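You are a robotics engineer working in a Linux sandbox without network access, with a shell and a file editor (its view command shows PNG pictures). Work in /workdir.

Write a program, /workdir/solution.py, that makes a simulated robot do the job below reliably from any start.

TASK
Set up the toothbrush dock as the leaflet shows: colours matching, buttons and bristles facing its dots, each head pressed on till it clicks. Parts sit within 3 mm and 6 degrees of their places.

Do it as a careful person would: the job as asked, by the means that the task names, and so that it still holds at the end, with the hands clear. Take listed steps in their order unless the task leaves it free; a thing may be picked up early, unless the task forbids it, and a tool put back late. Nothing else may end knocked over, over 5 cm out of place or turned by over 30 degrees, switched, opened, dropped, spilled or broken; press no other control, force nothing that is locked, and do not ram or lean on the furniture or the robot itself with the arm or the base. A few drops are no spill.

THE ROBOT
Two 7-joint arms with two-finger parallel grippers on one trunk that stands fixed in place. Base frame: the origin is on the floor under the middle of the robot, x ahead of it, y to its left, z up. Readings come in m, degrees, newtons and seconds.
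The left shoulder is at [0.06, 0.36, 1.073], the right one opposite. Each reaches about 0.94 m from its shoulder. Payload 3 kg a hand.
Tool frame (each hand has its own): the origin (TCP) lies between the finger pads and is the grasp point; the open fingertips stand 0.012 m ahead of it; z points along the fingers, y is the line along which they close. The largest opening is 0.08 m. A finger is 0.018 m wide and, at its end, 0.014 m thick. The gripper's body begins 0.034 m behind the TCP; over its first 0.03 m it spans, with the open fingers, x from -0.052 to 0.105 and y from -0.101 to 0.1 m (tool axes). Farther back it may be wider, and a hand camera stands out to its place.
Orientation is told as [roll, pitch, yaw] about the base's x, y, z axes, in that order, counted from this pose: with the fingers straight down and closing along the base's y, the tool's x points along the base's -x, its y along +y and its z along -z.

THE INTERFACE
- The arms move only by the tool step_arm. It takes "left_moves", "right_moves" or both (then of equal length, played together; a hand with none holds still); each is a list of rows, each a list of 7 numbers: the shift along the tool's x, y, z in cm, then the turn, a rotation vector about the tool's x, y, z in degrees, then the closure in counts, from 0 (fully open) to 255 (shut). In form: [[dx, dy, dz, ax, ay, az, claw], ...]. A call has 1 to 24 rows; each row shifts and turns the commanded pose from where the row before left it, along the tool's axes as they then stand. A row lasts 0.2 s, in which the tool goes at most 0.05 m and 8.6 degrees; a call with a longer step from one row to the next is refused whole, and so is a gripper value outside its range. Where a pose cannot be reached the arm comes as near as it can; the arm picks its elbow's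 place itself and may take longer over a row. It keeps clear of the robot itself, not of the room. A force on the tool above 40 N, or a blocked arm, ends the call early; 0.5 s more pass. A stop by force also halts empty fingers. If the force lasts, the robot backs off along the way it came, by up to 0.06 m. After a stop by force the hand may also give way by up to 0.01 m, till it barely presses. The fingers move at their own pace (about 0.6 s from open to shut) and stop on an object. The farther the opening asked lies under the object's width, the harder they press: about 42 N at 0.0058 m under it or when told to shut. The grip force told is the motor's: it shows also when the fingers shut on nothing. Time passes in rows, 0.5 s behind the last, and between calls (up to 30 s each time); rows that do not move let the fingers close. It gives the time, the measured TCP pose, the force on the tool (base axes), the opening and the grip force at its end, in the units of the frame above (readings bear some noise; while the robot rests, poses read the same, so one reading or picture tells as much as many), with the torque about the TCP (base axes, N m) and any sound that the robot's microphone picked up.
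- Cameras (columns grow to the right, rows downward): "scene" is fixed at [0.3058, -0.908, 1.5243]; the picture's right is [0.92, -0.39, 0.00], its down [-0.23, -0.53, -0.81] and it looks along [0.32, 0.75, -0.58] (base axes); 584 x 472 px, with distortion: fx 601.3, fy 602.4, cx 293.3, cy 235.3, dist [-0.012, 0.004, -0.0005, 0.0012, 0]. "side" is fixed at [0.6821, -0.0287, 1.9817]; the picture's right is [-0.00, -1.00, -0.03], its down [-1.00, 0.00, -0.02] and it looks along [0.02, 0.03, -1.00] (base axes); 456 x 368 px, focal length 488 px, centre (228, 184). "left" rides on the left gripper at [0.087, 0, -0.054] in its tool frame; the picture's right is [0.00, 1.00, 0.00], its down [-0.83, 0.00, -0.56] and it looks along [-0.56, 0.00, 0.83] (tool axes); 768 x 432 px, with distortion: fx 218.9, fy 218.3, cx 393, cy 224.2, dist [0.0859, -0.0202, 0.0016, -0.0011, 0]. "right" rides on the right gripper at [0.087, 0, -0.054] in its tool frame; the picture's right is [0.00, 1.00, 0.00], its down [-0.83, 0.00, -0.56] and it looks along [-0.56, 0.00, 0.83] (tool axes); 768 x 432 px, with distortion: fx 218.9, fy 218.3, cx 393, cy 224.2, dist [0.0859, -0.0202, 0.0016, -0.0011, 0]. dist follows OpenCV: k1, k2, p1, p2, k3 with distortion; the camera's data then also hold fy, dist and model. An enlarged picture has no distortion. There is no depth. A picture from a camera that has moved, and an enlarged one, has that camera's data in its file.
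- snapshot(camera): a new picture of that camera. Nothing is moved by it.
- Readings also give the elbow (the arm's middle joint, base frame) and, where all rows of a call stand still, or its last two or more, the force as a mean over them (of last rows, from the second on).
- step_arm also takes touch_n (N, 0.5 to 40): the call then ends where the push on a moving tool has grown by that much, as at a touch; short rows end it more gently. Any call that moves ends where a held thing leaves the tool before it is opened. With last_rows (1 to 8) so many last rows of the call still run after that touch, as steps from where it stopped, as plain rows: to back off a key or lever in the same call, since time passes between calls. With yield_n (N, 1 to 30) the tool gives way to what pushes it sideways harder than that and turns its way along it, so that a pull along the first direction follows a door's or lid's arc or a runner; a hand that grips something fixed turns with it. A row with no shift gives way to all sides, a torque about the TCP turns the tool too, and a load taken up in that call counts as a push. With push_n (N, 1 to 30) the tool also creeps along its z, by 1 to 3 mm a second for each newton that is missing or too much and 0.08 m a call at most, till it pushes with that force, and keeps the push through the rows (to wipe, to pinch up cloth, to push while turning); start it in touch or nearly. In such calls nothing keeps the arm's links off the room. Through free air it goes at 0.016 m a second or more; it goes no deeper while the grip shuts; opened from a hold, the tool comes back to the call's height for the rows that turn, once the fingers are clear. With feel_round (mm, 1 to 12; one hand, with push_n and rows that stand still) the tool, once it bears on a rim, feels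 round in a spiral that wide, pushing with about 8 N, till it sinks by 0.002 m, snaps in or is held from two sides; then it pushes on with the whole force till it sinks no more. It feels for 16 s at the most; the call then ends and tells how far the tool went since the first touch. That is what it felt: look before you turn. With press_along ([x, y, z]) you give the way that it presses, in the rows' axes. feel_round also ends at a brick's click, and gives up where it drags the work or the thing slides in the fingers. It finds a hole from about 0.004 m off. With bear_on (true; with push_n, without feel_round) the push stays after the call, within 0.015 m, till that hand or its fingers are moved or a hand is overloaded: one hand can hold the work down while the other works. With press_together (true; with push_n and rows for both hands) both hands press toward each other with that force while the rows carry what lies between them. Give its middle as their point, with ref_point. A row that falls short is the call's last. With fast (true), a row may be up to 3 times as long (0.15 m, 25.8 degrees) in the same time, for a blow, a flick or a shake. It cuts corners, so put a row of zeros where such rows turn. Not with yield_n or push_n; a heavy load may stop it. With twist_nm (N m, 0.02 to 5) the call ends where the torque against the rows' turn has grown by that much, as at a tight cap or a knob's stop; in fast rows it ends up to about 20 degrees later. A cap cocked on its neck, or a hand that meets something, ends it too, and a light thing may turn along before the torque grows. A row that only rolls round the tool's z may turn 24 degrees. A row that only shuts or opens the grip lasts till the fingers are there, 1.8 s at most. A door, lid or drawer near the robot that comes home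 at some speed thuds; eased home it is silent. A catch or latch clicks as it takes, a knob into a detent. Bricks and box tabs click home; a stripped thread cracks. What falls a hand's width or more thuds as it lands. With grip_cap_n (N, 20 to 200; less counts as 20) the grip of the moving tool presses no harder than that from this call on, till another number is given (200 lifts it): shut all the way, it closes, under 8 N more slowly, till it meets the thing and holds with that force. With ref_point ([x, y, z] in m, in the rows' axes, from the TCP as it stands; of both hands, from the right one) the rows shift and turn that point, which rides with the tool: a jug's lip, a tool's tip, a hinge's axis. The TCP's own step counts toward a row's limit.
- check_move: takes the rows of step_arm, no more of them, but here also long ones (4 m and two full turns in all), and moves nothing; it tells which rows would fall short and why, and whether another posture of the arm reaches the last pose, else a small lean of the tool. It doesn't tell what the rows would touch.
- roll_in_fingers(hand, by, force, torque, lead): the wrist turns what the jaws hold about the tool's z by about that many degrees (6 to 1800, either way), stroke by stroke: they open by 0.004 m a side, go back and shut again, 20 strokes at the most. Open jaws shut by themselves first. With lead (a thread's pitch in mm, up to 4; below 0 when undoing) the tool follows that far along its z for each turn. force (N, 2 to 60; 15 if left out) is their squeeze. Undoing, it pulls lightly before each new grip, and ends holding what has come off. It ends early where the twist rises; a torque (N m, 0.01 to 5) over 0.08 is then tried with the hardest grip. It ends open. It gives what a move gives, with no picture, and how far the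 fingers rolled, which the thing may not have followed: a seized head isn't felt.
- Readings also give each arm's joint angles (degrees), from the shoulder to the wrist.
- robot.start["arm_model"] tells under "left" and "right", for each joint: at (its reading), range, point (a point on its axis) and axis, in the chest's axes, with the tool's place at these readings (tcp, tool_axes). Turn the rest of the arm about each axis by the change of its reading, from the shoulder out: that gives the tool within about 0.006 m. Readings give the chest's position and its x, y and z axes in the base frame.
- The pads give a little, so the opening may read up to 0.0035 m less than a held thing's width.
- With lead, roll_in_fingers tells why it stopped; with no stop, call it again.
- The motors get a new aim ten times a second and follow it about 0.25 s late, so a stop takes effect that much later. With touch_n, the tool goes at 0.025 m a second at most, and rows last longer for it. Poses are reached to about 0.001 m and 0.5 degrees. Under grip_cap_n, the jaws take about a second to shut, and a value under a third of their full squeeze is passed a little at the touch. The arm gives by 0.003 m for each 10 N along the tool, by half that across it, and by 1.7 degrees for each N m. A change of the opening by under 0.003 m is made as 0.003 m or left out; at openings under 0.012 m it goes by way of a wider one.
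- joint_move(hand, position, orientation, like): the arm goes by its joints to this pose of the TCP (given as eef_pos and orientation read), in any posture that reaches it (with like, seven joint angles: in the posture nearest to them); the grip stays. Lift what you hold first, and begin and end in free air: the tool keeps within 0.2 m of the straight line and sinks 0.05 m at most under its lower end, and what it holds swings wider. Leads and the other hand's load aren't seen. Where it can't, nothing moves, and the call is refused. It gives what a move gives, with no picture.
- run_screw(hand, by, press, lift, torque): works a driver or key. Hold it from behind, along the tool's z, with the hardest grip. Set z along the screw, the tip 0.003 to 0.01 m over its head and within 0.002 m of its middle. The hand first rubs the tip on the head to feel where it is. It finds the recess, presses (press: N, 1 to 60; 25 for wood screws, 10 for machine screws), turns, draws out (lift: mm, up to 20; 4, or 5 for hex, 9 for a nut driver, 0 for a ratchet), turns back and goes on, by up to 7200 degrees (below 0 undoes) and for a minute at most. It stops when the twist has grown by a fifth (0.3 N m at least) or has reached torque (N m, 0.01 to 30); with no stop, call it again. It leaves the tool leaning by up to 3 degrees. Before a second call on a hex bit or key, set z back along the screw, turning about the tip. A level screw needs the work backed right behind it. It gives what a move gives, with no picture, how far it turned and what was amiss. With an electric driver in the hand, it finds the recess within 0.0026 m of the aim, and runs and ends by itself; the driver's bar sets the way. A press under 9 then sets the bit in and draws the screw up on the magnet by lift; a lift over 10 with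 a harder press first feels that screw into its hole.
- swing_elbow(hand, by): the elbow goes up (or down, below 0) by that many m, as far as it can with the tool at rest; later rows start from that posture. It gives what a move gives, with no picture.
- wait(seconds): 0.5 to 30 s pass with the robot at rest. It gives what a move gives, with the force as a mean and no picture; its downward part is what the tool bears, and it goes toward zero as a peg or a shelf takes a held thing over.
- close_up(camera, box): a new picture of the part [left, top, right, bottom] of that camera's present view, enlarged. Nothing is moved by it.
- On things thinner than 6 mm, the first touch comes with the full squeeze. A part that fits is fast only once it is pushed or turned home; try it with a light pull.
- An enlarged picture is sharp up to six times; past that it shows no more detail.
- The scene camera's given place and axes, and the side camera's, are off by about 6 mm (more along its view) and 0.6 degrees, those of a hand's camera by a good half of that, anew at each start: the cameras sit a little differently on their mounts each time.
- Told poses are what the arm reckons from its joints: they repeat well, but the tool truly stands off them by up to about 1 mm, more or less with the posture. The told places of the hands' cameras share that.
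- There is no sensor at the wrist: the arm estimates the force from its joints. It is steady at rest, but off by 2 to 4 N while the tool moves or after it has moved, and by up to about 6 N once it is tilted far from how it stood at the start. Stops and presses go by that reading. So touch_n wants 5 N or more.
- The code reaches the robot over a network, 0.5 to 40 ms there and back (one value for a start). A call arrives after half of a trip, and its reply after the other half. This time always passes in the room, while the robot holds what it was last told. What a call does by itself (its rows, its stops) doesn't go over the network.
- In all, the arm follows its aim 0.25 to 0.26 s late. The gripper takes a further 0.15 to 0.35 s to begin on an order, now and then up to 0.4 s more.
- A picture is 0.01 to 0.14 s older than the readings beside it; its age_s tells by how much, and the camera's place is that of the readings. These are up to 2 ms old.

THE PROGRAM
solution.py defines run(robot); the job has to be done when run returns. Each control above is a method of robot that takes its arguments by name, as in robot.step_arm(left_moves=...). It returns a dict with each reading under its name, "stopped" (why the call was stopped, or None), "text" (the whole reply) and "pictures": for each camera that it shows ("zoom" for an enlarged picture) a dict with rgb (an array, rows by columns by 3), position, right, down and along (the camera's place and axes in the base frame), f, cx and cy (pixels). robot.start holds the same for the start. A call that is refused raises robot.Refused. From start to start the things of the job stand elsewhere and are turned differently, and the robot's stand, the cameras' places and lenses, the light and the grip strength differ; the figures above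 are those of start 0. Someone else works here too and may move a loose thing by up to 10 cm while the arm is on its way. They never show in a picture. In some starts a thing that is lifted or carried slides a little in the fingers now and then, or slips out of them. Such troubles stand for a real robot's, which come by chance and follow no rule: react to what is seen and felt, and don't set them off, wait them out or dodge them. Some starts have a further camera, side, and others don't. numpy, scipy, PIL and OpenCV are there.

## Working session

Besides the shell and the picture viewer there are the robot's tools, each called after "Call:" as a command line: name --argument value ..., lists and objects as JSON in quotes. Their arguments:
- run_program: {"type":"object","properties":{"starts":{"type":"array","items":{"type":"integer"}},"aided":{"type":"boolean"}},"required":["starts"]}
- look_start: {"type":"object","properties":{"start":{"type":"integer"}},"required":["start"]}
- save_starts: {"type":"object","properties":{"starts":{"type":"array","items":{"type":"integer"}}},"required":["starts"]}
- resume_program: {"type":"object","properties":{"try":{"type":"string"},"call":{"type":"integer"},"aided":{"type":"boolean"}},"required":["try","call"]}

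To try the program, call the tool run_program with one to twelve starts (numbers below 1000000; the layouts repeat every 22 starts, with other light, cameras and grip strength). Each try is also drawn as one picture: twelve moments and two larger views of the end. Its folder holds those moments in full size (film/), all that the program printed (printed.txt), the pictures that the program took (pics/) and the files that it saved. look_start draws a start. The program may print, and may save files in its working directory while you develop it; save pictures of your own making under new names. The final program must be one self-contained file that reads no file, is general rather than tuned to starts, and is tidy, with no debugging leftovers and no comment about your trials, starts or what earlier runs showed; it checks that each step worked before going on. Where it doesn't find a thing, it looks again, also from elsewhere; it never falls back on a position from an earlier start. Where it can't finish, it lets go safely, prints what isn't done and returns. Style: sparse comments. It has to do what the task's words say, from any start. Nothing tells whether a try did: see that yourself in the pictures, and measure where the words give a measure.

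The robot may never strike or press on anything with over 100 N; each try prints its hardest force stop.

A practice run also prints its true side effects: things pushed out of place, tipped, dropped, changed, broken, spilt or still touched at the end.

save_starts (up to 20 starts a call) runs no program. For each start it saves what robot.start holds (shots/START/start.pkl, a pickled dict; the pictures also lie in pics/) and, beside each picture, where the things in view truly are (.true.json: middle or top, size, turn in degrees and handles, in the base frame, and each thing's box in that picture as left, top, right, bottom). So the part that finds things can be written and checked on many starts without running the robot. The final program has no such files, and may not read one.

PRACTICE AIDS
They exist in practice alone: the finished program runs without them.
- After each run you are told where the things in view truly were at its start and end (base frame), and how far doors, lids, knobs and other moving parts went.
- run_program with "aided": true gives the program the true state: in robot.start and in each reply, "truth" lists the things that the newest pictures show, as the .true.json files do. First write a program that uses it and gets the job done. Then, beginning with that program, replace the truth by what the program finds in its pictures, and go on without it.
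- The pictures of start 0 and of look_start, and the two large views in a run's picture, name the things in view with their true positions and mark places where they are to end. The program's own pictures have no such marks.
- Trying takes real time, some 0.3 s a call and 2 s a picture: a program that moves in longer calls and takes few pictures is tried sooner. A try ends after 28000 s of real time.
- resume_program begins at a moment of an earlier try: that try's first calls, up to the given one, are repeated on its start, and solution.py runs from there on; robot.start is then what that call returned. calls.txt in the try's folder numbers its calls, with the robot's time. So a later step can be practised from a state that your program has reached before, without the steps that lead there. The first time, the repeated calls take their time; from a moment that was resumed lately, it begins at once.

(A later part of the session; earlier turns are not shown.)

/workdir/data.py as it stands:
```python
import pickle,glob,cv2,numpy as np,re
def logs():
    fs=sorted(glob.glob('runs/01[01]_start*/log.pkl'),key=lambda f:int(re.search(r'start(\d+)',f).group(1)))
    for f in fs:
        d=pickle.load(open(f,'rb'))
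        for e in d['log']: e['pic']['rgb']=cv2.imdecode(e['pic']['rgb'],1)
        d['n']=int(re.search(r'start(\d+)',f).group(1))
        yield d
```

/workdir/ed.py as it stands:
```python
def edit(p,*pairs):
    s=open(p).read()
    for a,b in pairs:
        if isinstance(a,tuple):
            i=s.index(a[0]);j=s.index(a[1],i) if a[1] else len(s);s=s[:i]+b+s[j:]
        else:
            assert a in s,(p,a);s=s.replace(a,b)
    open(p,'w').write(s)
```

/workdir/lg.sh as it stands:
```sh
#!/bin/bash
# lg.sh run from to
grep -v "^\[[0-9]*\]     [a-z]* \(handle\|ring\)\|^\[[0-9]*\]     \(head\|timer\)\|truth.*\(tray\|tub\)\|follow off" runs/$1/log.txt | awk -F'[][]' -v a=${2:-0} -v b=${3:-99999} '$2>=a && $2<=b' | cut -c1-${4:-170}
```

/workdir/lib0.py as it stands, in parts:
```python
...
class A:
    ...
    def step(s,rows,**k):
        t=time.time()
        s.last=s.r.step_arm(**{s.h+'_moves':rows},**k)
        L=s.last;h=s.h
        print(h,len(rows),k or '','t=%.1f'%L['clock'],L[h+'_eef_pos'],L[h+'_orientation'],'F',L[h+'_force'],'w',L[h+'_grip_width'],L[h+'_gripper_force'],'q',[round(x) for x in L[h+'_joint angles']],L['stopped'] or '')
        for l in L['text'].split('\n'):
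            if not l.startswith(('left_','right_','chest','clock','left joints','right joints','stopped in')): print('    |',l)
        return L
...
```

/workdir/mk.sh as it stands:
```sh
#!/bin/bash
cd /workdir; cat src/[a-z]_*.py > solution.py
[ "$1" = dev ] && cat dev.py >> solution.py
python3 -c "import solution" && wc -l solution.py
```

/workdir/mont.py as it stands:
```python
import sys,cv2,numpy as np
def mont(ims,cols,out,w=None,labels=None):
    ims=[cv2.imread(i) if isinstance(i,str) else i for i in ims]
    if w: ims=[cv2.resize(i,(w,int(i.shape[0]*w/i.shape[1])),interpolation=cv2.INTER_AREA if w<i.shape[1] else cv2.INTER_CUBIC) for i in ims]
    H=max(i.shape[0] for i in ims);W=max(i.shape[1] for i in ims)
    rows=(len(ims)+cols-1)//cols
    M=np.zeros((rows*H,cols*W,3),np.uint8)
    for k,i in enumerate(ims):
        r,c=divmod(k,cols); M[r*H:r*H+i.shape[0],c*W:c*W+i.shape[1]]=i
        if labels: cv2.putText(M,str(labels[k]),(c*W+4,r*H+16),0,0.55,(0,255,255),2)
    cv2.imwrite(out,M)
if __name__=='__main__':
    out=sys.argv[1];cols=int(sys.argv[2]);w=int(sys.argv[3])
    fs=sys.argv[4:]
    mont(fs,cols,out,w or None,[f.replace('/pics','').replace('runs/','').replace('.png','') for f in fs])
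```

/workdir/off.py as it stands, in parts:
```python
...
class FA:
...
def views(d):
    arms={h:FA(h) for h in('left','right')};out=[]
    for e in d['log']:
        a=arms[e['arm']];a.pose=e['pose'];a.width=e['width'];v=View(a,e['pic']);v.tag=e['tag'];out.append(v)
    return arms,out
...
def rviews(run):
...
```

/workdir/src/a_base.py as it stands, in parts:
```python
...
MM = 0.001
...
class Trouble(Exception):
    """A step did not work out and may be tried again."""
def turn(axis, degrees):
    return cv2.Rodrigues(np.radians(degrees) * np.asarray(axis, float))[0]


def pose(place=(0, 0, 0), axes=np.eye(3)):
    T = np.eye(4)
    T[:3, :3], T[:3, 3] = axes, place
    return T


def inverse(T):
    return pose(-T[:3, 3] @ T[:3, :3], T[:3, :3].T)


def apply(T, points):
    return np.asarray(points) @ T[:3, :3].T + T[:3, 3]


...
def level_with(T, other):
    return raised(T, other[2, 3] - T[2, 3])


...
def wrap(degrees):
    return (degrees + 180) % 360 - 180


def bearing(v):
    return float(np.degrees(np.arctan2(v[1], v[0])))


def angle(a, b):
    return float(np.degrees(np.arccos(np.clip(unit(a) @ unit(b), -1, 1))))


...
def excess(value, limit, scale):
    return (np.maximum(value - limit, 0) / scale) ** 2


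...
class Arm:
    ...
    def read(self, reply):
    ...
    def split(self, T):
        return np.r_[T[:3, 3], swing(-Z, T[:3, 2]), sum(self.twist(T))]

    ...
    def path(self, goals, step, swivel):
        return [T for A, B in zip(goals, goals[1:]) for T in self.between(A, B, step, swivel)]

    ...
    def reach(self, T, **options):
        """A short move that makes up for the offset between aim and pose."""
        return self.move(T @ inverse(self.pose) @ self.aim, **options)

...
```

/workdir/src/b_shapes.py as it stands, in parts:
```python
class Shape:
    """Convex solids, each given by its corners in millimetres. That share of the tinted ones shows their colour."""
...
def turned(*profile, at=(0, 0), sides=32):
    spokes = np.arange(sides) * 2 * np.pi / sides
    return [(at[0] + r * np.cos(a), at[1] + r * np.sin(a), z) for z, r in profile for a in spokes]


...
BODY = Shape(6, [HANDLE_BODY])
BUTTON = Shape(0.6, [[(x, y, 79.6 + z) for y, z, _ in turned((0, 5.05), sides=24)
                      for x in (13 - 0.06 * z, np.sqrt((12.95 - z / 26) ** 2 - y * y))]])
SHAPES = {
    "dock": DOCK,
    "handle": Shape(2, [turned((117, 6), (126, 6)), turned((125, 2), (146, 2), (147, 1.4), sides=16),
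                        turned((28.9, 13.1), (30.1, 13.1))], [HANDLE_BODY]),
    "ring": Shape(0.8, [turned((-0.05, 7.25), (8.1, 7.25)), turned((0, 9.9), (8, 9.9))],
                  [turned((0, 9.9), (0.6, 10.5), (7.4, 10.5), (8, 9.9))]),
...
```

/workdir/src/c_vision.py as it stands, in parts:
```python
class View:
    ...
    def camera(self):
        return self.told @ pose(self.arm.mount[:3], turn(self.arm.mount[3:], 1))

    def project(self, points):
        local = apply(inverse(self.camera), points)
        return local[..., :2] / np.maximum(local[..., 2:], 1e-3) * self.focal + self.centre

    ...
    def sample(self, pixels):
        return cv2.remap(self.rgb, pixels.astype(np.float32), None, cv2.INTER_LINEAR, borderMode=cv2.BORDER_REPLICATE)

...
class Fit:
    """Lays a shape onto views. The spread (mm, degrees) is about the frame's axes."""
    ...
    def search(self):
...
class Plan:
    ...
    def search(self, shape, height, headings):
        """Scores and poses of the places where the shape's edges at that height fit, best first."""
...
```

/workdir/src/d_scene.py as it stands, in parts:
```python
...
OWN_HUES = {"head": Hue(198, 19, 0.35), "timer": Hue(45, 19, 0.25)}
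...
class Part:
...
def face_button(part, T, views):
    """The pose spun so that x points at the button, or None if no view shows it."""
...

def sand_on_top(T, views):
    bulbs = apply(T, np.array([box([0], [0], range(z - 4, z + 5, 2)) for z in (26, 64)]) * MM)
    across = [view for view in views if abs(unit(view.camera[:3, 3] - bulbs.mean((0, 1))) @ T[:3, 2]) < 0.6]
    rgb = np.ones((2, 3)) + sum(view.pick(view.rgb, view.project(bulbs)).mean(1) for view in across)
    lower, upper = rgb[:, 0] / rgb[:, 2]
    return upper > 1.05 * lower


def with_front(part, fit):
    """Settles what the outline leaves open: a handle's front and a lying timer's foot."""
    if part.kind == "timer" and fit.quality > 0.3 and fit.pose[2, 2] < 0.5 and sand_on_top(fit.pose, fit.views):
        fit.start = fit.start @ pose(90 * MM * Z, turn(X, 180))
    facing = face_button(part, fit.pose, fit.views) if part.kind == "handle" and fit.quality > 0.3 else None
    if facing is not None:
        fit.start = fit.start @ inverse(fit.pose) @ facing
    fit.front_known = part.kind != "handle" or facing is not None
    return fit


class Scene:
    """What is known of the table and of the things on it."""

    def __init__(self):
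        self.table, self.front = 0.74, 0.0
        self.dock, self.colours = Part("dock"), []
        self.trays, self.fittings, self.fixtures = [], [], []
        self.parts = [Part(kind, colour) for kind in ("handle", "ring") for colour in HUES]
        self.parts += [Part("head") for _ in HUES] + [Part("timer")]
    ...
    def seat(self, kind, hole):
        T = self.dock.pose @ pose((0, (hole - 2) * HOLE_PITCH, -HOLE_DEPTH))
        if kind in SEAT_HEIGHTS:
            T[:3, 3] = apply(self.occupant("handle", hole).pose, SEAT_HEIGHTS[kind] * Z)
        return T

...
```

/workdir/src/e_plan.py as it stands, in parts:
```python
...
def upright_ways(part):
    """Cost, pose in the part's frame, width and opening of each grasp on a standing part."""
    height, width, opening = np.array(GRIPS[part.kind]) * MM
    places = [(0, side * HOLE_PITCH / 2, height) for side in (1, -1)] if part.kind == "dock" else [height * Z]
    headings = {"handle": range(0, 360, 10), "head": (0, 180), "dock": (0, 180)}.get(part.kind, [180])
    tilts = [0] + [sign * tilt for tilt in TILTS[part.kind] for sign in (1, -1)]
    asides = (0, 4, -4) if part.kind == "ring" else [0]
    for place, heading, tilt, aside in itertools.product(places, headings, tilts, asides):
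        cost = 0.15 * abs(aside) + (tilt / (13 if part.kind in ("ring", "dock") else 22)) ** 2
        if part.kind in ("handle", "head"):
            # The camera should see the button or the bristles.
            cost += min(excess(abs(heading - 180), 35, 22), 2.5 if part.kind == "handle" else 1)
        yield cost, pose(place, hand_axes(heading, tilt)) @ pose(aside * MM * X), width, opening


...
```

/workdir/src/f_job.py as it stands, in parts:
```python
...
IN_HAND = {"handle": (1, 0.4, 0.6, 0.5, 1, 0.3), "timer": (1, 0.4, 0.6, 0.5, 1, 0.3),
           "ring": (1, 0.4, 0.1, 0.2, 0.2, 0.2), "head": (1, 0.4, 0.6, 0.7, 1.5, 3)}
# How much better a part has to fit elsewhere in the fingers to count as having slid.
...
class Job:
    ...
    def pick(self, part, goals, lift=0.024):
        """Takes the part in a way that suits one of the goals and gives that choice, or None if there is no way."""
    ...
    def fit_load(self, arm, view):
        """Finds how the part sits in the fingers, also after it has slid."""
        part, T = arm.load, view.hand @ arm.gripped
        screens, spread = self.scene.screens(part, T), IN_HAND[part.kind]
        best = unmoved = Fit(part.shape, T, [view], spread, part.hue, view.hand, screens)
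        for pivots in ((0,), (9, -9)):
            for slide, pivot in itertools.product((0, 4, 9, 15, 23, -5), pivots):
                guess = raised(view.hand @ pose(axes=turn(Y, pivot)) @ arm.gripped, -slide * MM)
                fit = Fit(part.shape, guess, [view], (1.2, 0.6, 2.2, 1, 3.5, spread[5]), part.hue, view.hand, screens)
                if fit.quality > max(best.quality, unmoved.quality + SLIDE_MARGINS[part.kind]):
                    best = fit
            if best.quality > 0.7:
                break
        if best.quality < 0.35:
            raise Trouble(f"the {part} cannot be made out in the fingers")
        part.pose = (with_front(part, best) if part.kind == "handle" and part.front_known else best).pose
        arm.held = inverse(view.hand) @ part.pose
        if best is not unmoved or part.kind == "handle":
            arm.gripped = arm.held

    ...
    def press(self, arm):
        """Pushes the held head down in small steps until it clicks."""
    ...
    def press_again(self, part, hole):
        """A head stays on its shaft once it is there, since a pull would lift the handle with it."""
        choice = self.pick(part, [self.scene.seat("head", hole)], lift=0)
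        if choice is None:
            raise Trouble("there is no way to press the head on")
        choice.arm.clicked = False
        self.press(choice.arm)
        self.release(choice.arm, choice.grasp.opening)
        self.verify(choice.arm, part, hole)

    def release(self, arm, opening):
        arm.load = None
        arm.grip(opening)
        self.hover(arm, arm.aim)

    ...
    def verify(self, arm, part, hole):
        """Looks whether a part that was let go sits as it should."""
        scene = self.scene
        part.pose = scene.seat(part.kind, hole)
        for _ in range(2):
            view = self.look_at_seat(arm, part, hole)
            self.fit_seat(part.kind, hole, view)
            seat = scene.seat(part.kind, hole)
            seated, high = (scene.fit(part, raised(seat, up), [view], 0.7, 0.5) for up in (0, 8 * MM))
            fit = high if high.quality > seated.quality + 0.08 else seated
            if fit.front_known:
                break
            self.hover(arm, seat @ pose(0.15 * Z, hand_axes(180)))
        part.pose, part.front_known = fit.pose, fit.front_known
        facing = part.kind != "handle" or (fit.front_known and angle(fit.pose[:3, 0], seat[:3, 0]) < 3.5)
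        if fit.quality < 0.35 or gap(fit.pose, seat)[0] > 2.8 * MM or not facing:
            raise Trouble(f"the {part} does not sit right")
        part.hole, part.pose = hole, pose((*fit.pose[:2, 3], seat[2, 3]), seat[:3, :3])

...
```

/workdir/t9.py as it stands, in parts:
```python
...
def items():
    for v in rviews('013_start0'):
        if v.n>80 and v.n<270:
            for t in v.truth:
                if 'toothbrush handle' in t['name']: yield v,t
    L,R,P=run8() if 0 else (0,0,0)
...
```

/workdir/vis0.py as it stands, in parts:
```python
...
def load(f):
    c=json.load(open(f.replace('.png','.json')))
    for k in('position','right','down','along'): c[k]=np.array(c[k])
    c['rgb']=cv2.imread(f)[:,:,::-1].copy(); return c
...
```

```bash
cd /workdir && cat > t23.py <<'E'
import pickle,glob,numpy as np,re
rows=[]
for f in sorted(glob.glob('runs/0[12][049]_*/log.txt')):
    if '/019' not in f and '/020' not in f and '/024' not in f: continue
    V={v['n']:v for v in pickle.load(open(f.replace('log.txt','views.pkl'),'rb'))};ch=None;dock=None
    for l in open(f):
        m=re.search(r'choose (\w+ handle|head) (\w+) cost .* tilt (\d+) in-part (\S+)',l)
        if m: ch=m.groups()
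        m=re.search(r'\[(\d+)\].*VERIFY (\w+ handle) .* yaw (\S+)',l)
        if m:
            T={t['name'].replace(' toothbrush',''):t for t in V[int(m[1])]['truth']}
            if 'toothbrush dock' in T: dock=T['toothbrush dock']
            if m[2] in T and dock: rows.append((int(ch[3])%360-180,int(ch[2]),ch[1],m[2],float(m[3]),(T[m[2]]['yaw']-dock['yaw']+180)%360-180,f.split('/')[1]))
import itertools
for k,g in itertools.groupby(sorted(rows),lambda r:r[:2]):
    g=list(g);print(k,len(g),'seen',np.mean([r[4] for r in g]).round(1),'true',np.mean([r[5] for r in g]).round(1),[(r[3][:2],r[4],int(r[5])) for r in g][:8])
E
python3 t23.py; ./lg.sh 024_start28 420 470 170
```

```text
(-120, 12) 1 seen 0.0 true 1.0 [('or', 0.0, 1)]
(-50, 12) 3 seen 0.0 true -1.0 [('or', 0.0, -1), ('or', 0.0, -1), ('or', 0.0, -1)]
(-40, 12) 19 seen 0.0 true -1.7 [('gr', 0.0, -3), ('gr', 0.0, -2), ('gr', 0.0, -2), ('gr', 0.0, -2), ('gr', 0.0, -2), ('gr', 0.0, -2), ('gr', 0.0, -2), ('gr', 0.0, -2)]
(-30, 12) 4 seen 0.0 true -2.0 [('gr', 0.0, -2), ('gr', 0.0, -2), ('or', 0.0, -2), ('or', 0.0, -2)]
(-10, 12) 3 seen 0.0 true -1.0 [('bl', 0.0, -1), ('bl', 0.0, -1), ('bl', 0.0, -1)]
(0, 0) 15 seen 0.0 true 0.1 [('bl', 0.0, 0), ('bl', 0.0, 0), ('bl', 0.0, 0), ('bl', 0.0, 0), ('bl', 0.0, 0), ('bl', 0.0, 0), ('bl', 0.0, 0), ('bl', 0.0, 0)]
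(10, 0) 2 seen 0.0 true 0.0 [('bl', 0.0, 0), ('bl', 0.0, 0)]
(20, 0) 1 seen 0.0 true 0.0 [('bl', 0.0, 0)]
(30, 12) 1 seen 0.0 true 0.0 [('bl', 0.0, 0)]
(40, 12) 17 seen 0.0 true 0.6 [('or', 0.0, 0), ('or', 0.0, 0), ('or', 0.0, 0), ('or', 0.0, 0), ('or', 0.0, 0), ('or', 0.0, 1), ('or', 0.0, 1), ('or', 0.0, 1)]
(40, 25) 1 seen 0.0 true 1.0 [('gr', 0.0, 1)]
(50, 0) 3 seen 0.0 true 0.3 [('gr', 0.0, 0), ('gr', 0.0, 0), ('or', 0.0, 1)]
(50, 12) 5 seen 0.0 true 0.4 [('pi', 0.0, 1), ('pi', 0.0, 1), ('pi', 0.0, -1), ('pi', 0.0, 0), ('pi', 0.0, 1)]
(60, 0) 17 seen 0.0 true 0.4 [('pi', 0.0, 0), ('pi', 0.0, 0), ('pi', 0.0, 0), ('pi', 0.0, 0), ('pi', 0.0, 0), ('pi', 0.0, 0), ('pi', 0.0, 0), ('pi', 0.0, 0)]
(130, 0) 2 seen 0.0 true 0.0 [('or', 0.0, -1), ('or', 0.0, 1)]
[420]   elbow right [26.3, 46.3, -24.7] -> [19.9, 44.6, -16.1] [0.33, -0.2869, 1.242] [ 0.2  0.3 -0.5] 0.0
[421]   grip 25 -> 25.7
[422]   locate head 0.91/0.84 [776.1, -266.0, 750.0] h-165.7 t0.2 moved [0.  0.8 0. ] 2.0 True
[422]   choose head right cost 0.6 open 25 tilt 0 in-part 180 take h14 put h180  0.0s
[424]   lower [-0.7 -0.7  0.1] 0.3 F [ 0.2 -1.9  3.2]
[425]   lower [ 0.3 -0.1 -0.1] 0.2 F [ 0.9 -1.8  2.2]
[426]   grip 0 -> 12.2
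[430]       truth brush head [0.669, 0.029, 0.973] h 7.0 tilt 1 foot 0.93
[430]   in hand head 0.80/0.96 0.81/0.98 w 12.2 change [-0.4  0.4 -0.3] [-0.1  0.4 -3.1]
[430]   seat 0.85/0.99 moved [-0.1  0.6  0. ] foot off [ 0.5 -1.  55.5] 0.7
[432]   lower [ 0.  -0.6  0.2] 0.4 F [-0.2  0.3  2.9]
[433]       truth brush head [0.669, 0.03, 0.944] h 4.0 tilt 0 foot 0.901
[433]   in hand head 0.73/0.98 0.76/0.96 w 12.2 change [-0.2 -0.1  0.1] [-0.1  0.1  0.9]
[433]   seat 0.85/0.99 moved [ 0.4 -0.3 -0. ] foot off [ 0.5  0.  26.3] 0.5
[435]   lower [-0.2  0.2  1.5] 0.3 F [-1.5 -0.2  6.2]
[444]    REPLY step_arm {}  | heard: snap
[445]   press True F [-0.8 -1.3 -0.1] foot [ 0.3 -0.4  0.2] w 11.9
[446]   grip 25 -> 25.1
[448]       truth green toothbrush handle [0.665, 0.03, 0.822] h -3.0 tilt 0 foot 0.748
[448]       truth green marker ring [0.666, 0.03, 0.87] h -160.0 tilt 0 foot 0.866
[448]       truth brush head [0.667, 0.03, 0.917] h 3.0 tilt 0 foot 0.874
[448]   seat 0.93/0.89 moved [-0.4  0.1 -0. ] foot off  
[448]   VERIFY head 0.82/0.82 0.38/0.75 [-0.4 -0.   0. ] yaw 0.0 tilt 0.0 2
[448] INSTALL head 1 clock None
[448]   choose head right cost 1.1 open 25 tilt 0 in-part 180 take h36 put h180  0.0s
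[451]   grip 25 -> 25.1
[452]   locate head 0.84/0.80 [775.7, -314.0, 750.0] h-145.0 t0.2 moved [-0.1  0.6 -0.1] 0.5 True
[452]   choose head right cost 0.4 open 25 tilt 0 in-part 180 take h35 put h180  0.0s
[454]   lower [-0.3  0.6 -0.1] 0.2 F [1.5 0.9 2.8]
[455]   lower [ 0.2 -0.5 -0.4] 0.4 F [ 0.2 -1.4  2.4]
[456]   grip 0 -> 11.6
[460]       truth brush head [0.666, -0.02, 0.973] h 0.0 tilt 1 foot 0.93
[460]   in hand head 0.80/0.94 0.86/0.92 w 11.6 change [-0.1  0.6  0. ] [-0.2  0.2 -0.7]
[460]   seat 0.85/1.00 moved [ 0.6 -0.  -0. ] foot off [-1.3 -1.5 55.4] 0.1
[462]   lower [ 0.3 -0.1 -0.1] 0.2 F [0.6 0.6 3.2]
[463]       truth brush head [0.668, -0.018, 0.943] h -1.0 tilt 0 foot 0.9
[463]   in hand head 0.82/0.97 0.85/0.95 w 11.6 change [-0.1  0.   0.1] [0.1 0.1 0.2]
[463]   seat 0.76/1.00 moved [ 0.2 -0.2 -0. ] foot off [ 0.6  0.9 26. ] 0.4
[465]   lower [0.8 0.5 1.8] 0.2 F [ 0.7 -0.4  7.2]
```

```bash
cd /workdir && python3 - <<'E'
from off import *
V={v.n:v for v in rviews('024_start28')}
ims=[]
for n in (430,433,460,463,448):
    v=V[n];T=v.hand@v.e['held'][1] if v.e['held'] else [T for nm,T,h in v.e['things'] if nm=='head' and abs(T[1,3]-.03)<.01][0]
    c=v.project(apply(T,[0.005,0,0.068])).astype(int);print(v.rgb.shape,v.focal,c)
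    im=np.uint8(v.rgb[:,:,::-1]);im=cv2.copyMakeBorder(im,150,150,150,150,0)[c[1]:c[1]+300,c[0]+30:c[0]+270]
    ims.append(im)
mont(ims,5,'/tmp/m.png',380,[430,433,460,463,448])
E
```

```text
(435, 768, 3) 454.1 [375 320]
(435, 768, 3) 474.5 [375 313]
(435, 768, 3) 449.8 [375 321]
(435, 768, 3) 481.4 [373 313]
(435, 768, 3) 868.5 [375 292]
```

View /tmp/m.png

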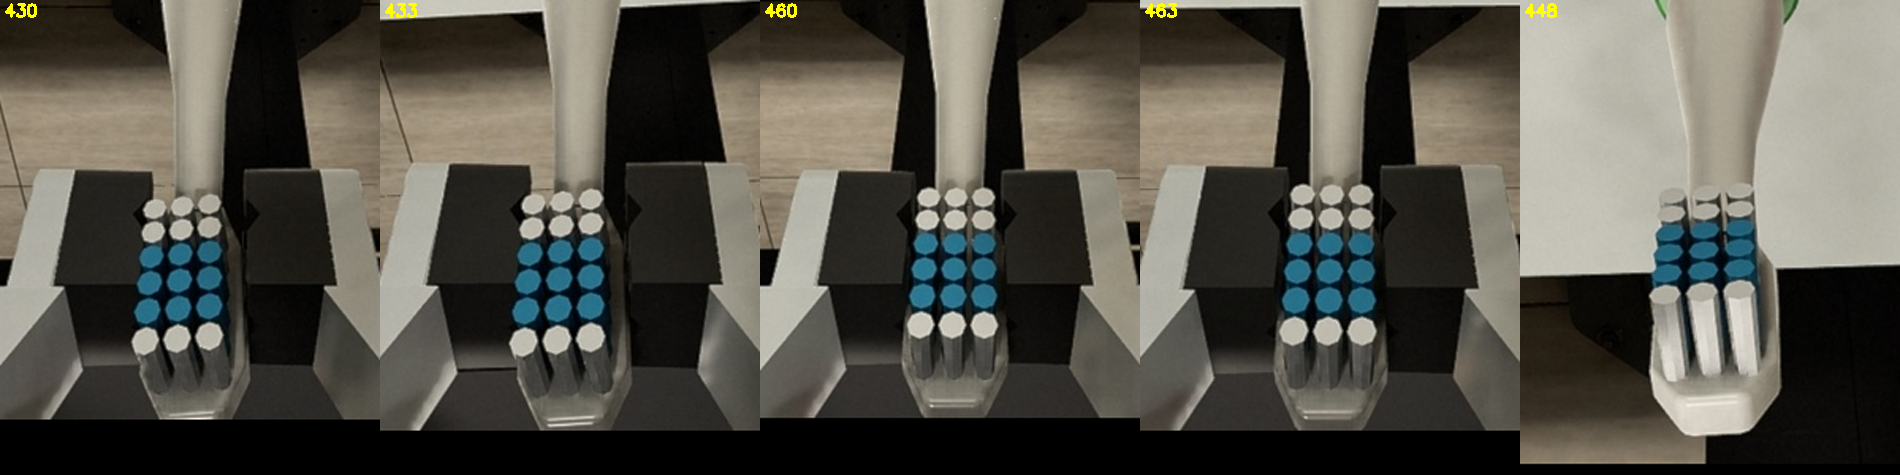

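```bash
cd /workdir && cat > t24.py <<'E'
from off import *
def held(kind):
    f=f'/tmp/held_{kind}.pkl'
    if not os.path.exists(f):
        out=[]
        for r in sorted(os.listdir('runs')):
            if r[:3] in('018','019','020','024') and os.path.exists(f'runs/{r}/views.pkl'):
                first=None
                for v in rviews(r):
                    h=v.e['held']
                    if not h or not h[0].endswith(kind): first=None;continue
                    first=h[1] if first is None else first
                    T=v.hand@first;m=apply(T,SHAPES[kind].middle)
                    ts=[t for t in v.truth or [] if t['name'].endswith(kind) and np.linalg.norm(np.array(t['centre'])-m)<.004 and t['tilt']<3]
                    if ts: v.rgb=np.uint8(v.rgb);v.e=dict(held=h);v.truth=None;out.append((r,v.__dict__|dict(arm=v.arm.__dict__),T,ts[0]))
        pickle.dump(out,open(f,'wb'))
    for r,d,T,t in pickle.load(open(f,'rb')):
        v=object.__new__(View);v.__dict__=dict(d);v.arm=object.__new__(FA);v.arm.__dict__=d['arm'];v.rgb=np.float32(v.rgb);v.maps={}
        yield r,v,T,t
if __name__=='__main__':
    E=[]
    for r,v,T,t in held('head'):
        e=[wrap(bearing(T[:3,0])-t['yaw']+90)]
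        for sp in (3,8):
            f=Fit(SHAPES['head'],T,[v],(1,.4,.6,.7,1.5,sp),OWN_HUES['head'],v.hand);e.append(wrap(bearing(f.pose[:3,0])-t['yaw']+90))
        back=(v.camera[:3,3]-T[:3,3])@T[:3,0]<0
        E.append(e)
        if np.abs(e).max()>2: print(r,v.n,round(v.opening*1000,1),back,np.round(e,1))
    E=np.array(E);print(len(E),E.mean(0),E.std(0))
E
timeout 570 python3 t24.py
```

```text
019_start1 327 11.6 False [ 0.6 -0.2 -2.5]
019_start1 330 11.6 False [0.1 0.6 4.1]
019_start11 248 11.5 False [-0.6 -1.2 -2.4]
019_start11 306 11.5 False [0.4 1.1 3.3]
019_start17 465 11.6 False [0.3 0.9 3.2]
019_start17 495 11.6 False [0.5 1.  4.5]
019_start17 498 11.6 False [0.5 1.2 3.6]
019_start18 298 11.5 False [-0.3  0.   3.1]
019_start18 301 11.5 False [0.2 0.4 3.1]
019_start19 194 11.7 False [-0.3 -0.7 -2.7]
019_start19 283 11.7 False [-0.4  0.6  3.1]
019_start19 286 11.7 False [0.1 1.1 4.4]
019_start19 317 11.7 False [0.6 0.9 2.5]
019_start19 344 11.7 False [-0.6 -1.1 -2.5]
020_start24 299 11.7 False [-0.4 -0.2  2.3]
020_start24 302 11.7 False [0.1 0.5 2.8]
020_start24 333 11.7 False [-0.2 -0.1 -3.3]
020_start25 231 11.5 False [ 0.3  0.2 -2.1]
020_start26 268 11.5 False [0.1 0.4 2.7]
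020_start26 297 11.5 False [-0.4 -0.4  2.2]
020_start26 324 11.5 False [-0.1 -0.1  4. ]
020_start29 232 11.7 False [-2.  -2.2 -0.5]
020_start29 264 11.5 False [0.1 0.4 2.7]
020_start29 267 11.5 False [0.1 0.7 4.1]
020_start29 299 11.5 False [-0.4 -0.2  2. ]
020_start32 292 11.6 False [-0.1 -0.2 -2.6]
020_start32 319 11.6 False [-0.4  0.1  4.2]
020_start32 322 11.6 False [-0.4  0.1  4.4]
024_start22 387 12.0 False [-5.5 -5.4 -4.9]
024_start22 390 11.8 False [-4.5 -4.4 -4.3]
024_start22 518 11.5 False [ 0.6  0.7 -2.3]
024_start25 473 11.5 False [0.1 0.5 3. ]
024_start28 430 12.2 False [-7.3 -4.2 -4. ]
024_start28 433 12.2 False [-7.7 -5.7 -5. ]
024_start28 463 11.6 False [ 0.   0.9 -4.5]
024_start28 576 11.6 False [0.2 0.9 3.3]
024_start28 579 11.6 False [-0.1  1.2  3.8]
024_start31 352 11.5 False [-0.1  0.1  2.5]
024_start31 355 11.5 False [-0.6 -0.7  2.9]
024_start34 300 11.5 False [-0.3  0.8  2.2]
024_start34 329 11.5 False [0.6 0.9 2.7]
024_start34 332 11.5 False [0.6 1.5 2.9]
024_start34 361 11.5 False [-0.4  0.4  2.6]
024_start34 364 11.5 False [0.1 0.7 3.1]
024_start34 486 11.5 False [0.  0.2 2. ]
024_start34 489 11.5 False [-0.5 -0.   3.5]
180 [-0.18396645 -0.10343576  0.36925607] [1.01840513 0.96364273 1.84305566]
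```

```bash
cd /workdir && cat > t25.py <<'E'
from t24 import *
acc=0;n=0
for r,v,T,t in held('head'):
    if abs(wrap(bearing(T[:3,0])-t['yaw']+90))>.7 or (v.camera[:3,3]-T[:3,3])@T[:3,0]<0: continue
    f=Fit(SHAPES['head'],T,[v],(1,.4,.6,.7,1.5,.01),OWN_HUES['head'],v.hand)
    ys,zs=np.meshgrid(np.arange(-8,8,.025),np.arange(88,60,-.025))
    acc=acc+v.sample(v.project(apply(f.pose,np.dstack([11.2+0*ys,ys,zs])*MM)));n+=1
    if n>=60: break
im=np.uint8(acc/n)[:,:,::-1].copy()
for y in (-3,0,3):
    for z in 66.7+3*np.arange(6): cv2.circle(im,(int((y+8)*40),int((88-z)*40)),int(1.35*40),(0,0,255),1)
cv2.imwrite('/tmp/m.png',cv2.resize(im,None,fx=.7,fy=.7))
E
timeout 570 python3 t25.py
```

```text
(no output)
```

View /tmp/m.png

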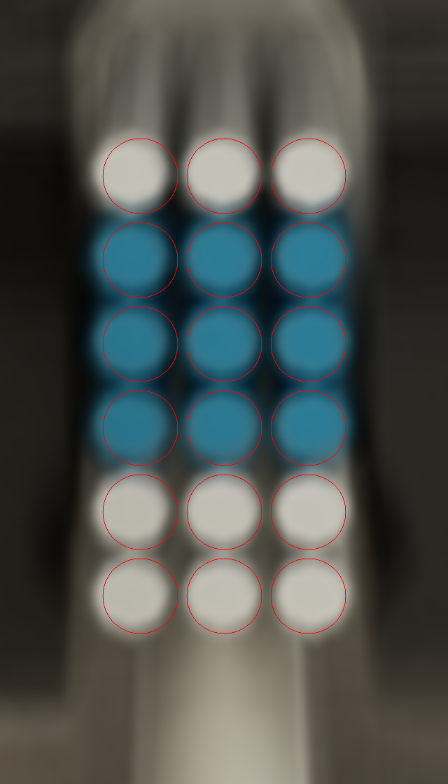

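```bash
cd /workdir && python3 - <<'E'
from ed import edit
edit('src/b_shapes.py',('''SHAPES = {
''','''TUFT_ENDS = [[(x, y, z) for y, z, x in turned((11.28, 1.4), (11.3, 1.4), at=(across, 66.75 + 3 * row), sides=12)]
             for row in (0, 1, 5, 2, 3, 4) for across in (-3.1, 0, 3.1)]
TUFTS = Shape(0.6, TUFT_ENDS[:9], TUFT_ENDS[9:])
SHAPES = {
'''))
E
cat > t26.py <<'E'
from t24 import *
E=[]
for r,v,T,t in held('head'):
    sh=SHAPES['head'];hue=OWN_HUES['head'];er=lambda T: wrap(bearing(T[:3,0])-t['yaw']+90)
    f=Fit(sh,T,[v],(1,.4,.6,.7,1.5,3),hue,v.hand)
    g=Fit(TUFTS,f.pose,[v],(.01,.01,.5,.01,.01,6),hue,screens=[(sh,f.pose)])
    f2=Fit(sh,f.pose@pose(axes=turn(Z,g.step[5])),[v],(.3,.3,.3,.3,.3,.01),hue,v.hand)
    g2=Fit(TUFTS,f2.pose,[v],(.01,.01,.5,.01,.01,6),hue,screens=[(sh,f2.pose)])
    e=[er(T),er(f.pose),er(g.pose),er(g2.pose)];E.append(e+[g.support])
    if np.abs(e).max()>1.5 or g.support<.6: print(r,v.n,round(v.opening*1000,1),np.round(e,1),round(g.support,2))
E=np.array(E);print(len(E),E.mean(0),E.std(0))
E
timeout 570 python3 t26.py
```

```text
019_start11 245 11.5 [-0.6 -1.2 -1.9 -1.7] 0.97
019_start11 248 11.5 [-0.6 -1.2 -1.8 -1.5] 0.98
019_start11 276 11.5 [ 0.   0.6 -1.6 -1.1] 0.97
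019_start11 279 11.5 [-0.3 -0.2 -1.7 -1.3] 0.98
019_start11 303 11.5 [-0.   0.4 -1.8 -1.5] 0.97
019_start11 336 11.5 [-0.4 -0.4 -2.  -1.3] 0.96
019_start19 314 11.7 [ 0.6  1.6 -0.1  0.3] 1.0
019_start19 347 11.7 [-0.7 -1.5 -1.3 -0.8] 0.99
019_start35 289 11.5 [ 0.1 -0.2 -1.6 -1.5] 0.97
019_start35 292 11.5 [ 0.1 -0.1 -1.5 -1.6] 0.98
019_start35 320 11.5 [-0.3 -0.3 -2.  -1.9] 0.97
019_start35 323 11.5 [-0.3 -0.4 -1.6 -1.6] 0.97
020_start24 239 11.7 [-0.6 -1.5 -0.2 -0.1] 0.97
020_start29 232 11.7 [-2.  -2.2 -0.9 -0.5] 1.0
020_start29 235 11.7 [-1.7 -1.4 -1.2 -0.8] 1.0
020_start29 327 11.5 [ 0.1  0.6 -1.6 -1.2] 0.99
020_start29 330 11.5 [-0.4  0.1 -1.7 -1.3] 0.99
024_start22 387 12.0 [-5.5 -5.4 -1.6 -0.9] 0.98
024_start22 390 11.8 [-4.5 -4.4 -0.9 -0.3] 0.98
024_start28 430 12.2 [-7.3 -4.2 -1.1 -0.3] 0.99
024_start28 433 12.2 [-7.7 -5.7 -2.8 -2. ] 0.97
024_start31 381 11.5 [-0.4 -1.  -2.4 -2.4] 0.99
024_start31 384 11.5 [ 0.1 -0.5 -1.5 -1.4] 0.99
180 [-0.18396645 -0.10343576 -0.42856052 -0.27804474  0.98128871] [1.01840513 0.96364273 0.6831752  0.6132062  0.04165488]
```

```bash
cd /workdir && cat > t27.py <<'E'
from t24 import *
E=[];K=[]
for r,v,T,t in held('handle'):
    p=Part('handle',t['name'].split()[0]);er=lambda T: wrap(bearing(T[:3,0])-t['yaw']+90)
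    f=Fit(p.shape,T,[v],IN_HAND['handle'],p.hue,v.hand);B=f.pose
    f=with_front(p,f)
    va=wrap(bearing(v.camera[:3,3]-T[:3,3])-t['yaw']+90)
    if f.front_known:
        E.append((round(va/10)*10,round(angle(v.hand[:3,2],-Z)/12)*12*np.sign(v.hand[2,0]),p.colour,er(T),er(f.pose)))
        K.append((r,v.n,B@pose(axes=turn(Z,-er(B))),va))
pickle.dump(K,open('/tmp/hb.pkl','wb'))
for k,g in itertools.groupby(sorted(E),lambda e:e[:3]):
    g=np.array([e[3:] for e in g]);print(k,len(g),g.mean(0).round(1),g.std(0).round(1))
E
sed -i 's/(1,.4,.6,.7,1.5,3)/(1,.4,.6,.7,1.5,.01)/' t26.py; (timeout 570 python3 t26.py > /tmp/a.txt &  timeout 570 python3 t27.py; wait; tail -8 /tmp/a.txt)
```

```text
(-50, np.float64(12.0), 'orange') 6 [-0.3  1.2] [0.3 0.5]
(-40, np.float64(12.0), 'green') 32 [0.  1.5] [0.6 0.5]
(-40, np.float64(12.0), 'orange') 6 [0.8 1.5] [1.2 0.3]
(-30, np.float64(12.0), 'green') 4 [-0.4  0.7] [0.1 0.4]
(-30, np.float64(12.0), 'orange') 4 [0.6 1.7] [0.1 0.5]
(-10, np.float64(12.0), 'blue') 4 [0.3 0.6] [0.5 0.3]
(0, np.float64(0.0), 'blue') 30 [-0.4  0.1] [0.3 0.7]
(10, np.float64(-0.0), 'blue') 4 [-0.4 -0.1] [0.2 0.2]
(20, np.float64(-0.0), 'blue') 2 [-0.2 -0.4] [0.2 0.2]
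(20, np.float64(12.0), 'blue') 1 [0.2 0.7] [0. 0.]
(30, np.float64(-60.0), 'orange') 1 [0.1 0.4] [0. 0.]
(30, np.float64(12.0), 'blue') 1 [-0.3 -0.1] [0. 0.]
(40, np.float64(-48.0), 'orange') 1 [-0.   1.2] [0. 0.]
(40, np.float64(-24.0), 'green') 2 [-0.3 -2. ] [0.3 0.8]
(40, np.float64(-12.0), 'green') 2 [-0.5  0.2] [0.  0.1]
(40, np.float64(-12.0), 'orange') 34 [-1.  -0.2] [0.6 0.6]
(50, np.float64(-48.0), 'orange') 1 [ 0. -1.] [0. 0.]
(50, np.float64(-12.0), 'pink') 10 [ 0.1 -1.1] [0.3 1.3]
(50, np.float64(-0.0), 'green') 4 [-1.  -0.2] [0.1 0.3]
(50, np.float64(0.0), 'orange') 2 [-0.1 -0. ] [0.2 0.4]
(60, np.float64(-48.0), 'orange') 1 [-1.7 -1. ] [0. 0.]
(60, np.float64(-0.0), 'pink') 32 [-1.3 -0.6] [0.6 0.6]
020_start29 330 11.5 [-0.4 -0.4 -1.7 -1.3] 0.99
024_start22 387 12.0 [-5.5 -5.5 -1.6 -0.8] 0.99
024_start22 390 11.8 [-4.5 -4.5 -1.  -0.3] 0.99
024_start28 430 12.2 [-7.3 -7.3 -1.2 -0.2] 1.0
024_start28 433 12.2 [-7.7 -7.7 -2.8 -2. ] 0.99
024_start31 381 11.5 [-0.4 -0.4 -2.4 -2.5] 0.99
024_start31 384 11.5 [ 0.1  0.1 -1.5 -1.4] 0.99
180 [-0.18396645 -0.18198945 -0.42202389 -0.27947788  0.98169345] [1.01840513 1.02038611 0.68338668 0.61798374 0.04144511]
```

```bash
cd /workdir && cat > t28.py <<'E'
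from t24 import *
K={(r,n):(T,va) for r,n,T,va in pickle.load(open('/tmp/hb.pkl','rb'))}
D=[(v,*K[r,v.n]) for r,v,T,t in held('handle') if (r,v.n) in K]
va=np.array([d[2] for d in D])
for a,b,r2 in ((0,0,5.05),(.3,0,5.05),(.6,0,5.05),(.3,.3,5.05),(.5,.5,5.05),(.6,0,4.5),(1,0,4.3)):
    B=Shape(0.6, [[(13+a - 0.06 * z, y, 79.6 + z) for y, z, _ in turned((0, r2), sides=24)]+[(b+np.sqrt((12.95 - z / 26) ** 2 - y * y), y, 79.6 + z) for y, z, _ in turned((0, 5.05), sides=24)]])
    F=[Fit(B,T,[v],(0.01, 0.01, 1, 0.01, 0.01, 6), screens=[(BODY, T)]) for v,T,_ in D];e=np.array([f.step[5] for f in F])
    print(a,b,r2,'rms',np.sqrt((e**2).mean()).round(2),'max',np.abs(e).max().round(1),[e[(va>l)&(va<h)].mean().round(1) for l,h in((-60,-25),(-25,25),(25,45),(45,70))],np.mean([f.support for f in F]).round(2),np.min([f.support for f in F]).round(2),flush=True)
E
timeout 570 python3 t28.py
```

```text
0 0 5.05 rms 1.11 max 3.7 [np.float64(1.4), np.float64(0.1), np.float64(-0.2), np.float64(-0.9)] 0.89 0.63
0.3 0 5.05 rms 0.79 max 2.8 [np.float64(0.5), np.float64(0.0), np.float64(0.5), np.float64(0.1)] 0.85 0.65
0.6 0 5.05 rms 1.03 max 2.7 [np.float64(-0.3), np.float64(0.1), np.float64(1.3), np.float64(0.6)] 0.74 0.49
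0.3 0.3 5.05 rms 0.85 max 2.5 [np.float64(0.5), np.float64(0.1), np.float64(0.7), np.float64(0.5)] 0.91 0.62
0.5 0.5 5.05 rms 1.22 max 3.2 [np.float64(-0.3), np.float64(0.1), np.float64(1.3), np.float64(1.5)] 0.91 0.68
0.6 0 4.5 rms 1.35 max 6.3 [np.float64(0.6), np.float64(0.0), np.float64(-0.7), np.float64(-1.0)] 0.74 0.45
1 0 4.3 rms 1.4 max 6.1 [np.float64(0.1), np.float64(0.1), np.float64(-0.9), np.float64(-0.9)] 0.67 0.32
```

```bash
cd /workdir && grep -h "choose head" runs/0{19,20}_*/log.txt | grep -o "in-part [-0-9]*" | sort | uniq -c; python3 - <<'E'
from ed import edit
edit('src/b_shapes.py',('for x in (13 - 0.06 * z, np.sqrt((12.95 - z / 26) ** 2 - y * y))]])','for x in (13.25 - 0.06 * z, np.sqrt((13.2 - z / 26) ** 2 - y * y))]])'))
edit('src/d_scene.py',
('''def sand_on_top(''','''def face_bristles(part, T, views):
    """The pose spun to fit the ends of the tufts, or None if no view shows them."""
    fit = Fit(TUFTS, T, views, (0.01, 0.01, 0.5, 0.01, 0.01, 6), part.hue, screens=[(part.shape, T)])
    return T @ pose(axes=turn(Z, fit.step[5])) if fit.quality > 0.8 else None


def sand_on_top('''),
(('def with_front(','class Scene'),'''def with_front(part, fit):
    """Settles what the outline leaves open: a handle's or a head's front, and a lying timer's foot."""
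    T, settled = fit.pose, None
    if fit.quality > 0.3 and part.kind == "handle":
        settled = face_button(part, T, fit.views)
    elif fit.quality > 0.3 and part.kind == "head":
        settled = face_bristles(part, T, fit.views)
    elif part.kind == "timer" and T[2, 2] < 0.3 and sand_on_top(T, fit.views):
        settled = T @ pose(90 * MM * Z, turn(X, 180))
    if settled is not None:
        fit.start = fit.start @ inverse(T) @ settled
    fit.front_known = part.kind != "handle" or settled is not None
    return fit


'''))
edit('src/e_plan.py',('cost += min(excess(abs(heading - 180), 35, 22), 2.5 if part.kind == "handle" else 1)','cost += min(excess(abs(heading - 180), 35, 22), 2.5)'))
edit('src/f_job.py',
('if part.kind == "handle" and part.front_known else best).pose','if part.kind != "timer" and part.front_known else best).pose'),
('"head": (1, 0.4, 0.6, 0.7, 1.5, 3)','"head": (1, 0.4, 0.6, 0.7, 1.5, 1)'),
('''        facing = part.kind != "handle" or (fit.front_known and angle(fit.pose[:3, 0], seat[:3, 0]) < 3.5)
''','''        facing = fit.front_known and angle(fit.pose[:3, 0], seat[:3, 0]) < (3.5 if part.kind == "handle" else 6)
'''),
(('        choice = self.pick(part, [self.scene.seat("head", hole)], lift=0)','    def release('),'''        choice = self.pick(part, [self.scene.seat("head", hole)], lift=0)
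        if choice is None:
            raise Trouble("there is no way to press the head on")
        arm = choice.arm
        arm.reach(level_with(choice.goal @ inverse(arm.held), arm.pose))
        arm.clicked = False
        self.press(arm)
        self.release(arm, choice.grasp.opening)
        self.verify(arm, part, hole)

'''))
E
cat > t29.py <<'E'
from off import *
E=collections.defaultdict(list)
for r in sorted(os.listdir('runs')):
    if r[:3] in sys.argv[1:] and os.path.exists(f'runs/{r}/views.pkl'):
        L=open(f'runs/{r}/log.txt').read();V={v.n:v for v in rviews(r)}
        for n,what in re.findall(r'\[(\d+)\]   (locate|VERIFY) head',L):
            v=V.get(int(n))
            if v is None or len(v.e['things'])<14: continue
            sc=Scene();sc.table=v.e['things'][0][1][2,3]-.03
            for p,(nm,T,h) in zip([sc.dock,*sc.parts],v.e['things']): p.pose=T;p.hole=h
            p=min([p for p in sc.parts if p.kind=='head' and p.hole is None],key=lambda p:np.linalg.norm(p.pose[:2,3]-v.hand[:2,3]))
            ts=[t for t in v.truth or [] if t['name']=='brush head' and np.linalg.norm(np.array(t['centre'])-p.middle)<.006 and t['tilt']<3]
            if not ts: continue
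            f=sc.fit(p,p.pose,[v],*((2.5,.7) if what=='locate' else (.7,.5)));e=wrap(bearing(f.pose[:3,0])-ts[0]['yaw']+90);ok=face_bristles(p,f.pose,[v]) is not None
            E[what,ok].append(e)
            if abs(e)>2.5: print(r,n,what,ok,round(e,1),flush=True)
for k,e in E.items(): print(k,len(e),np.mean(e).round(2),np.std(e).round(2))
E
(timeout 570 python3 t29.py 019 > /tmp/a.txt & timeout 570 python3 t29.py 020 024; wait; cat /tmp/a.txt)
```

```text
     28 in-part -180
    102 in-part 180
024_start25 461 locate True -4.8
024_start31 486 locate False 4.1
024_start73 426 locate False 5.8
024_start73 478 locate False 7.7
('locate', True) 30 -0.26 0.96
('VERIFY', True) 51 -0.53 0.55
('locate', False) 39 0.55 1.67
('VERIFY', False) 5 -0.32 0.54
('locate', False) 22 0.11 0.74
('VERIFY', False) 9 -0.16 0.83
('locate', True) 12 0.06 0.77
('VERIFY', True) 23 -0.42 0.51
```

```bash
cd /workdir && ./mk.sh dev && cat stage.py >> solution.py && python3 -c "import solution"
```

```text
1700 solution.py
```

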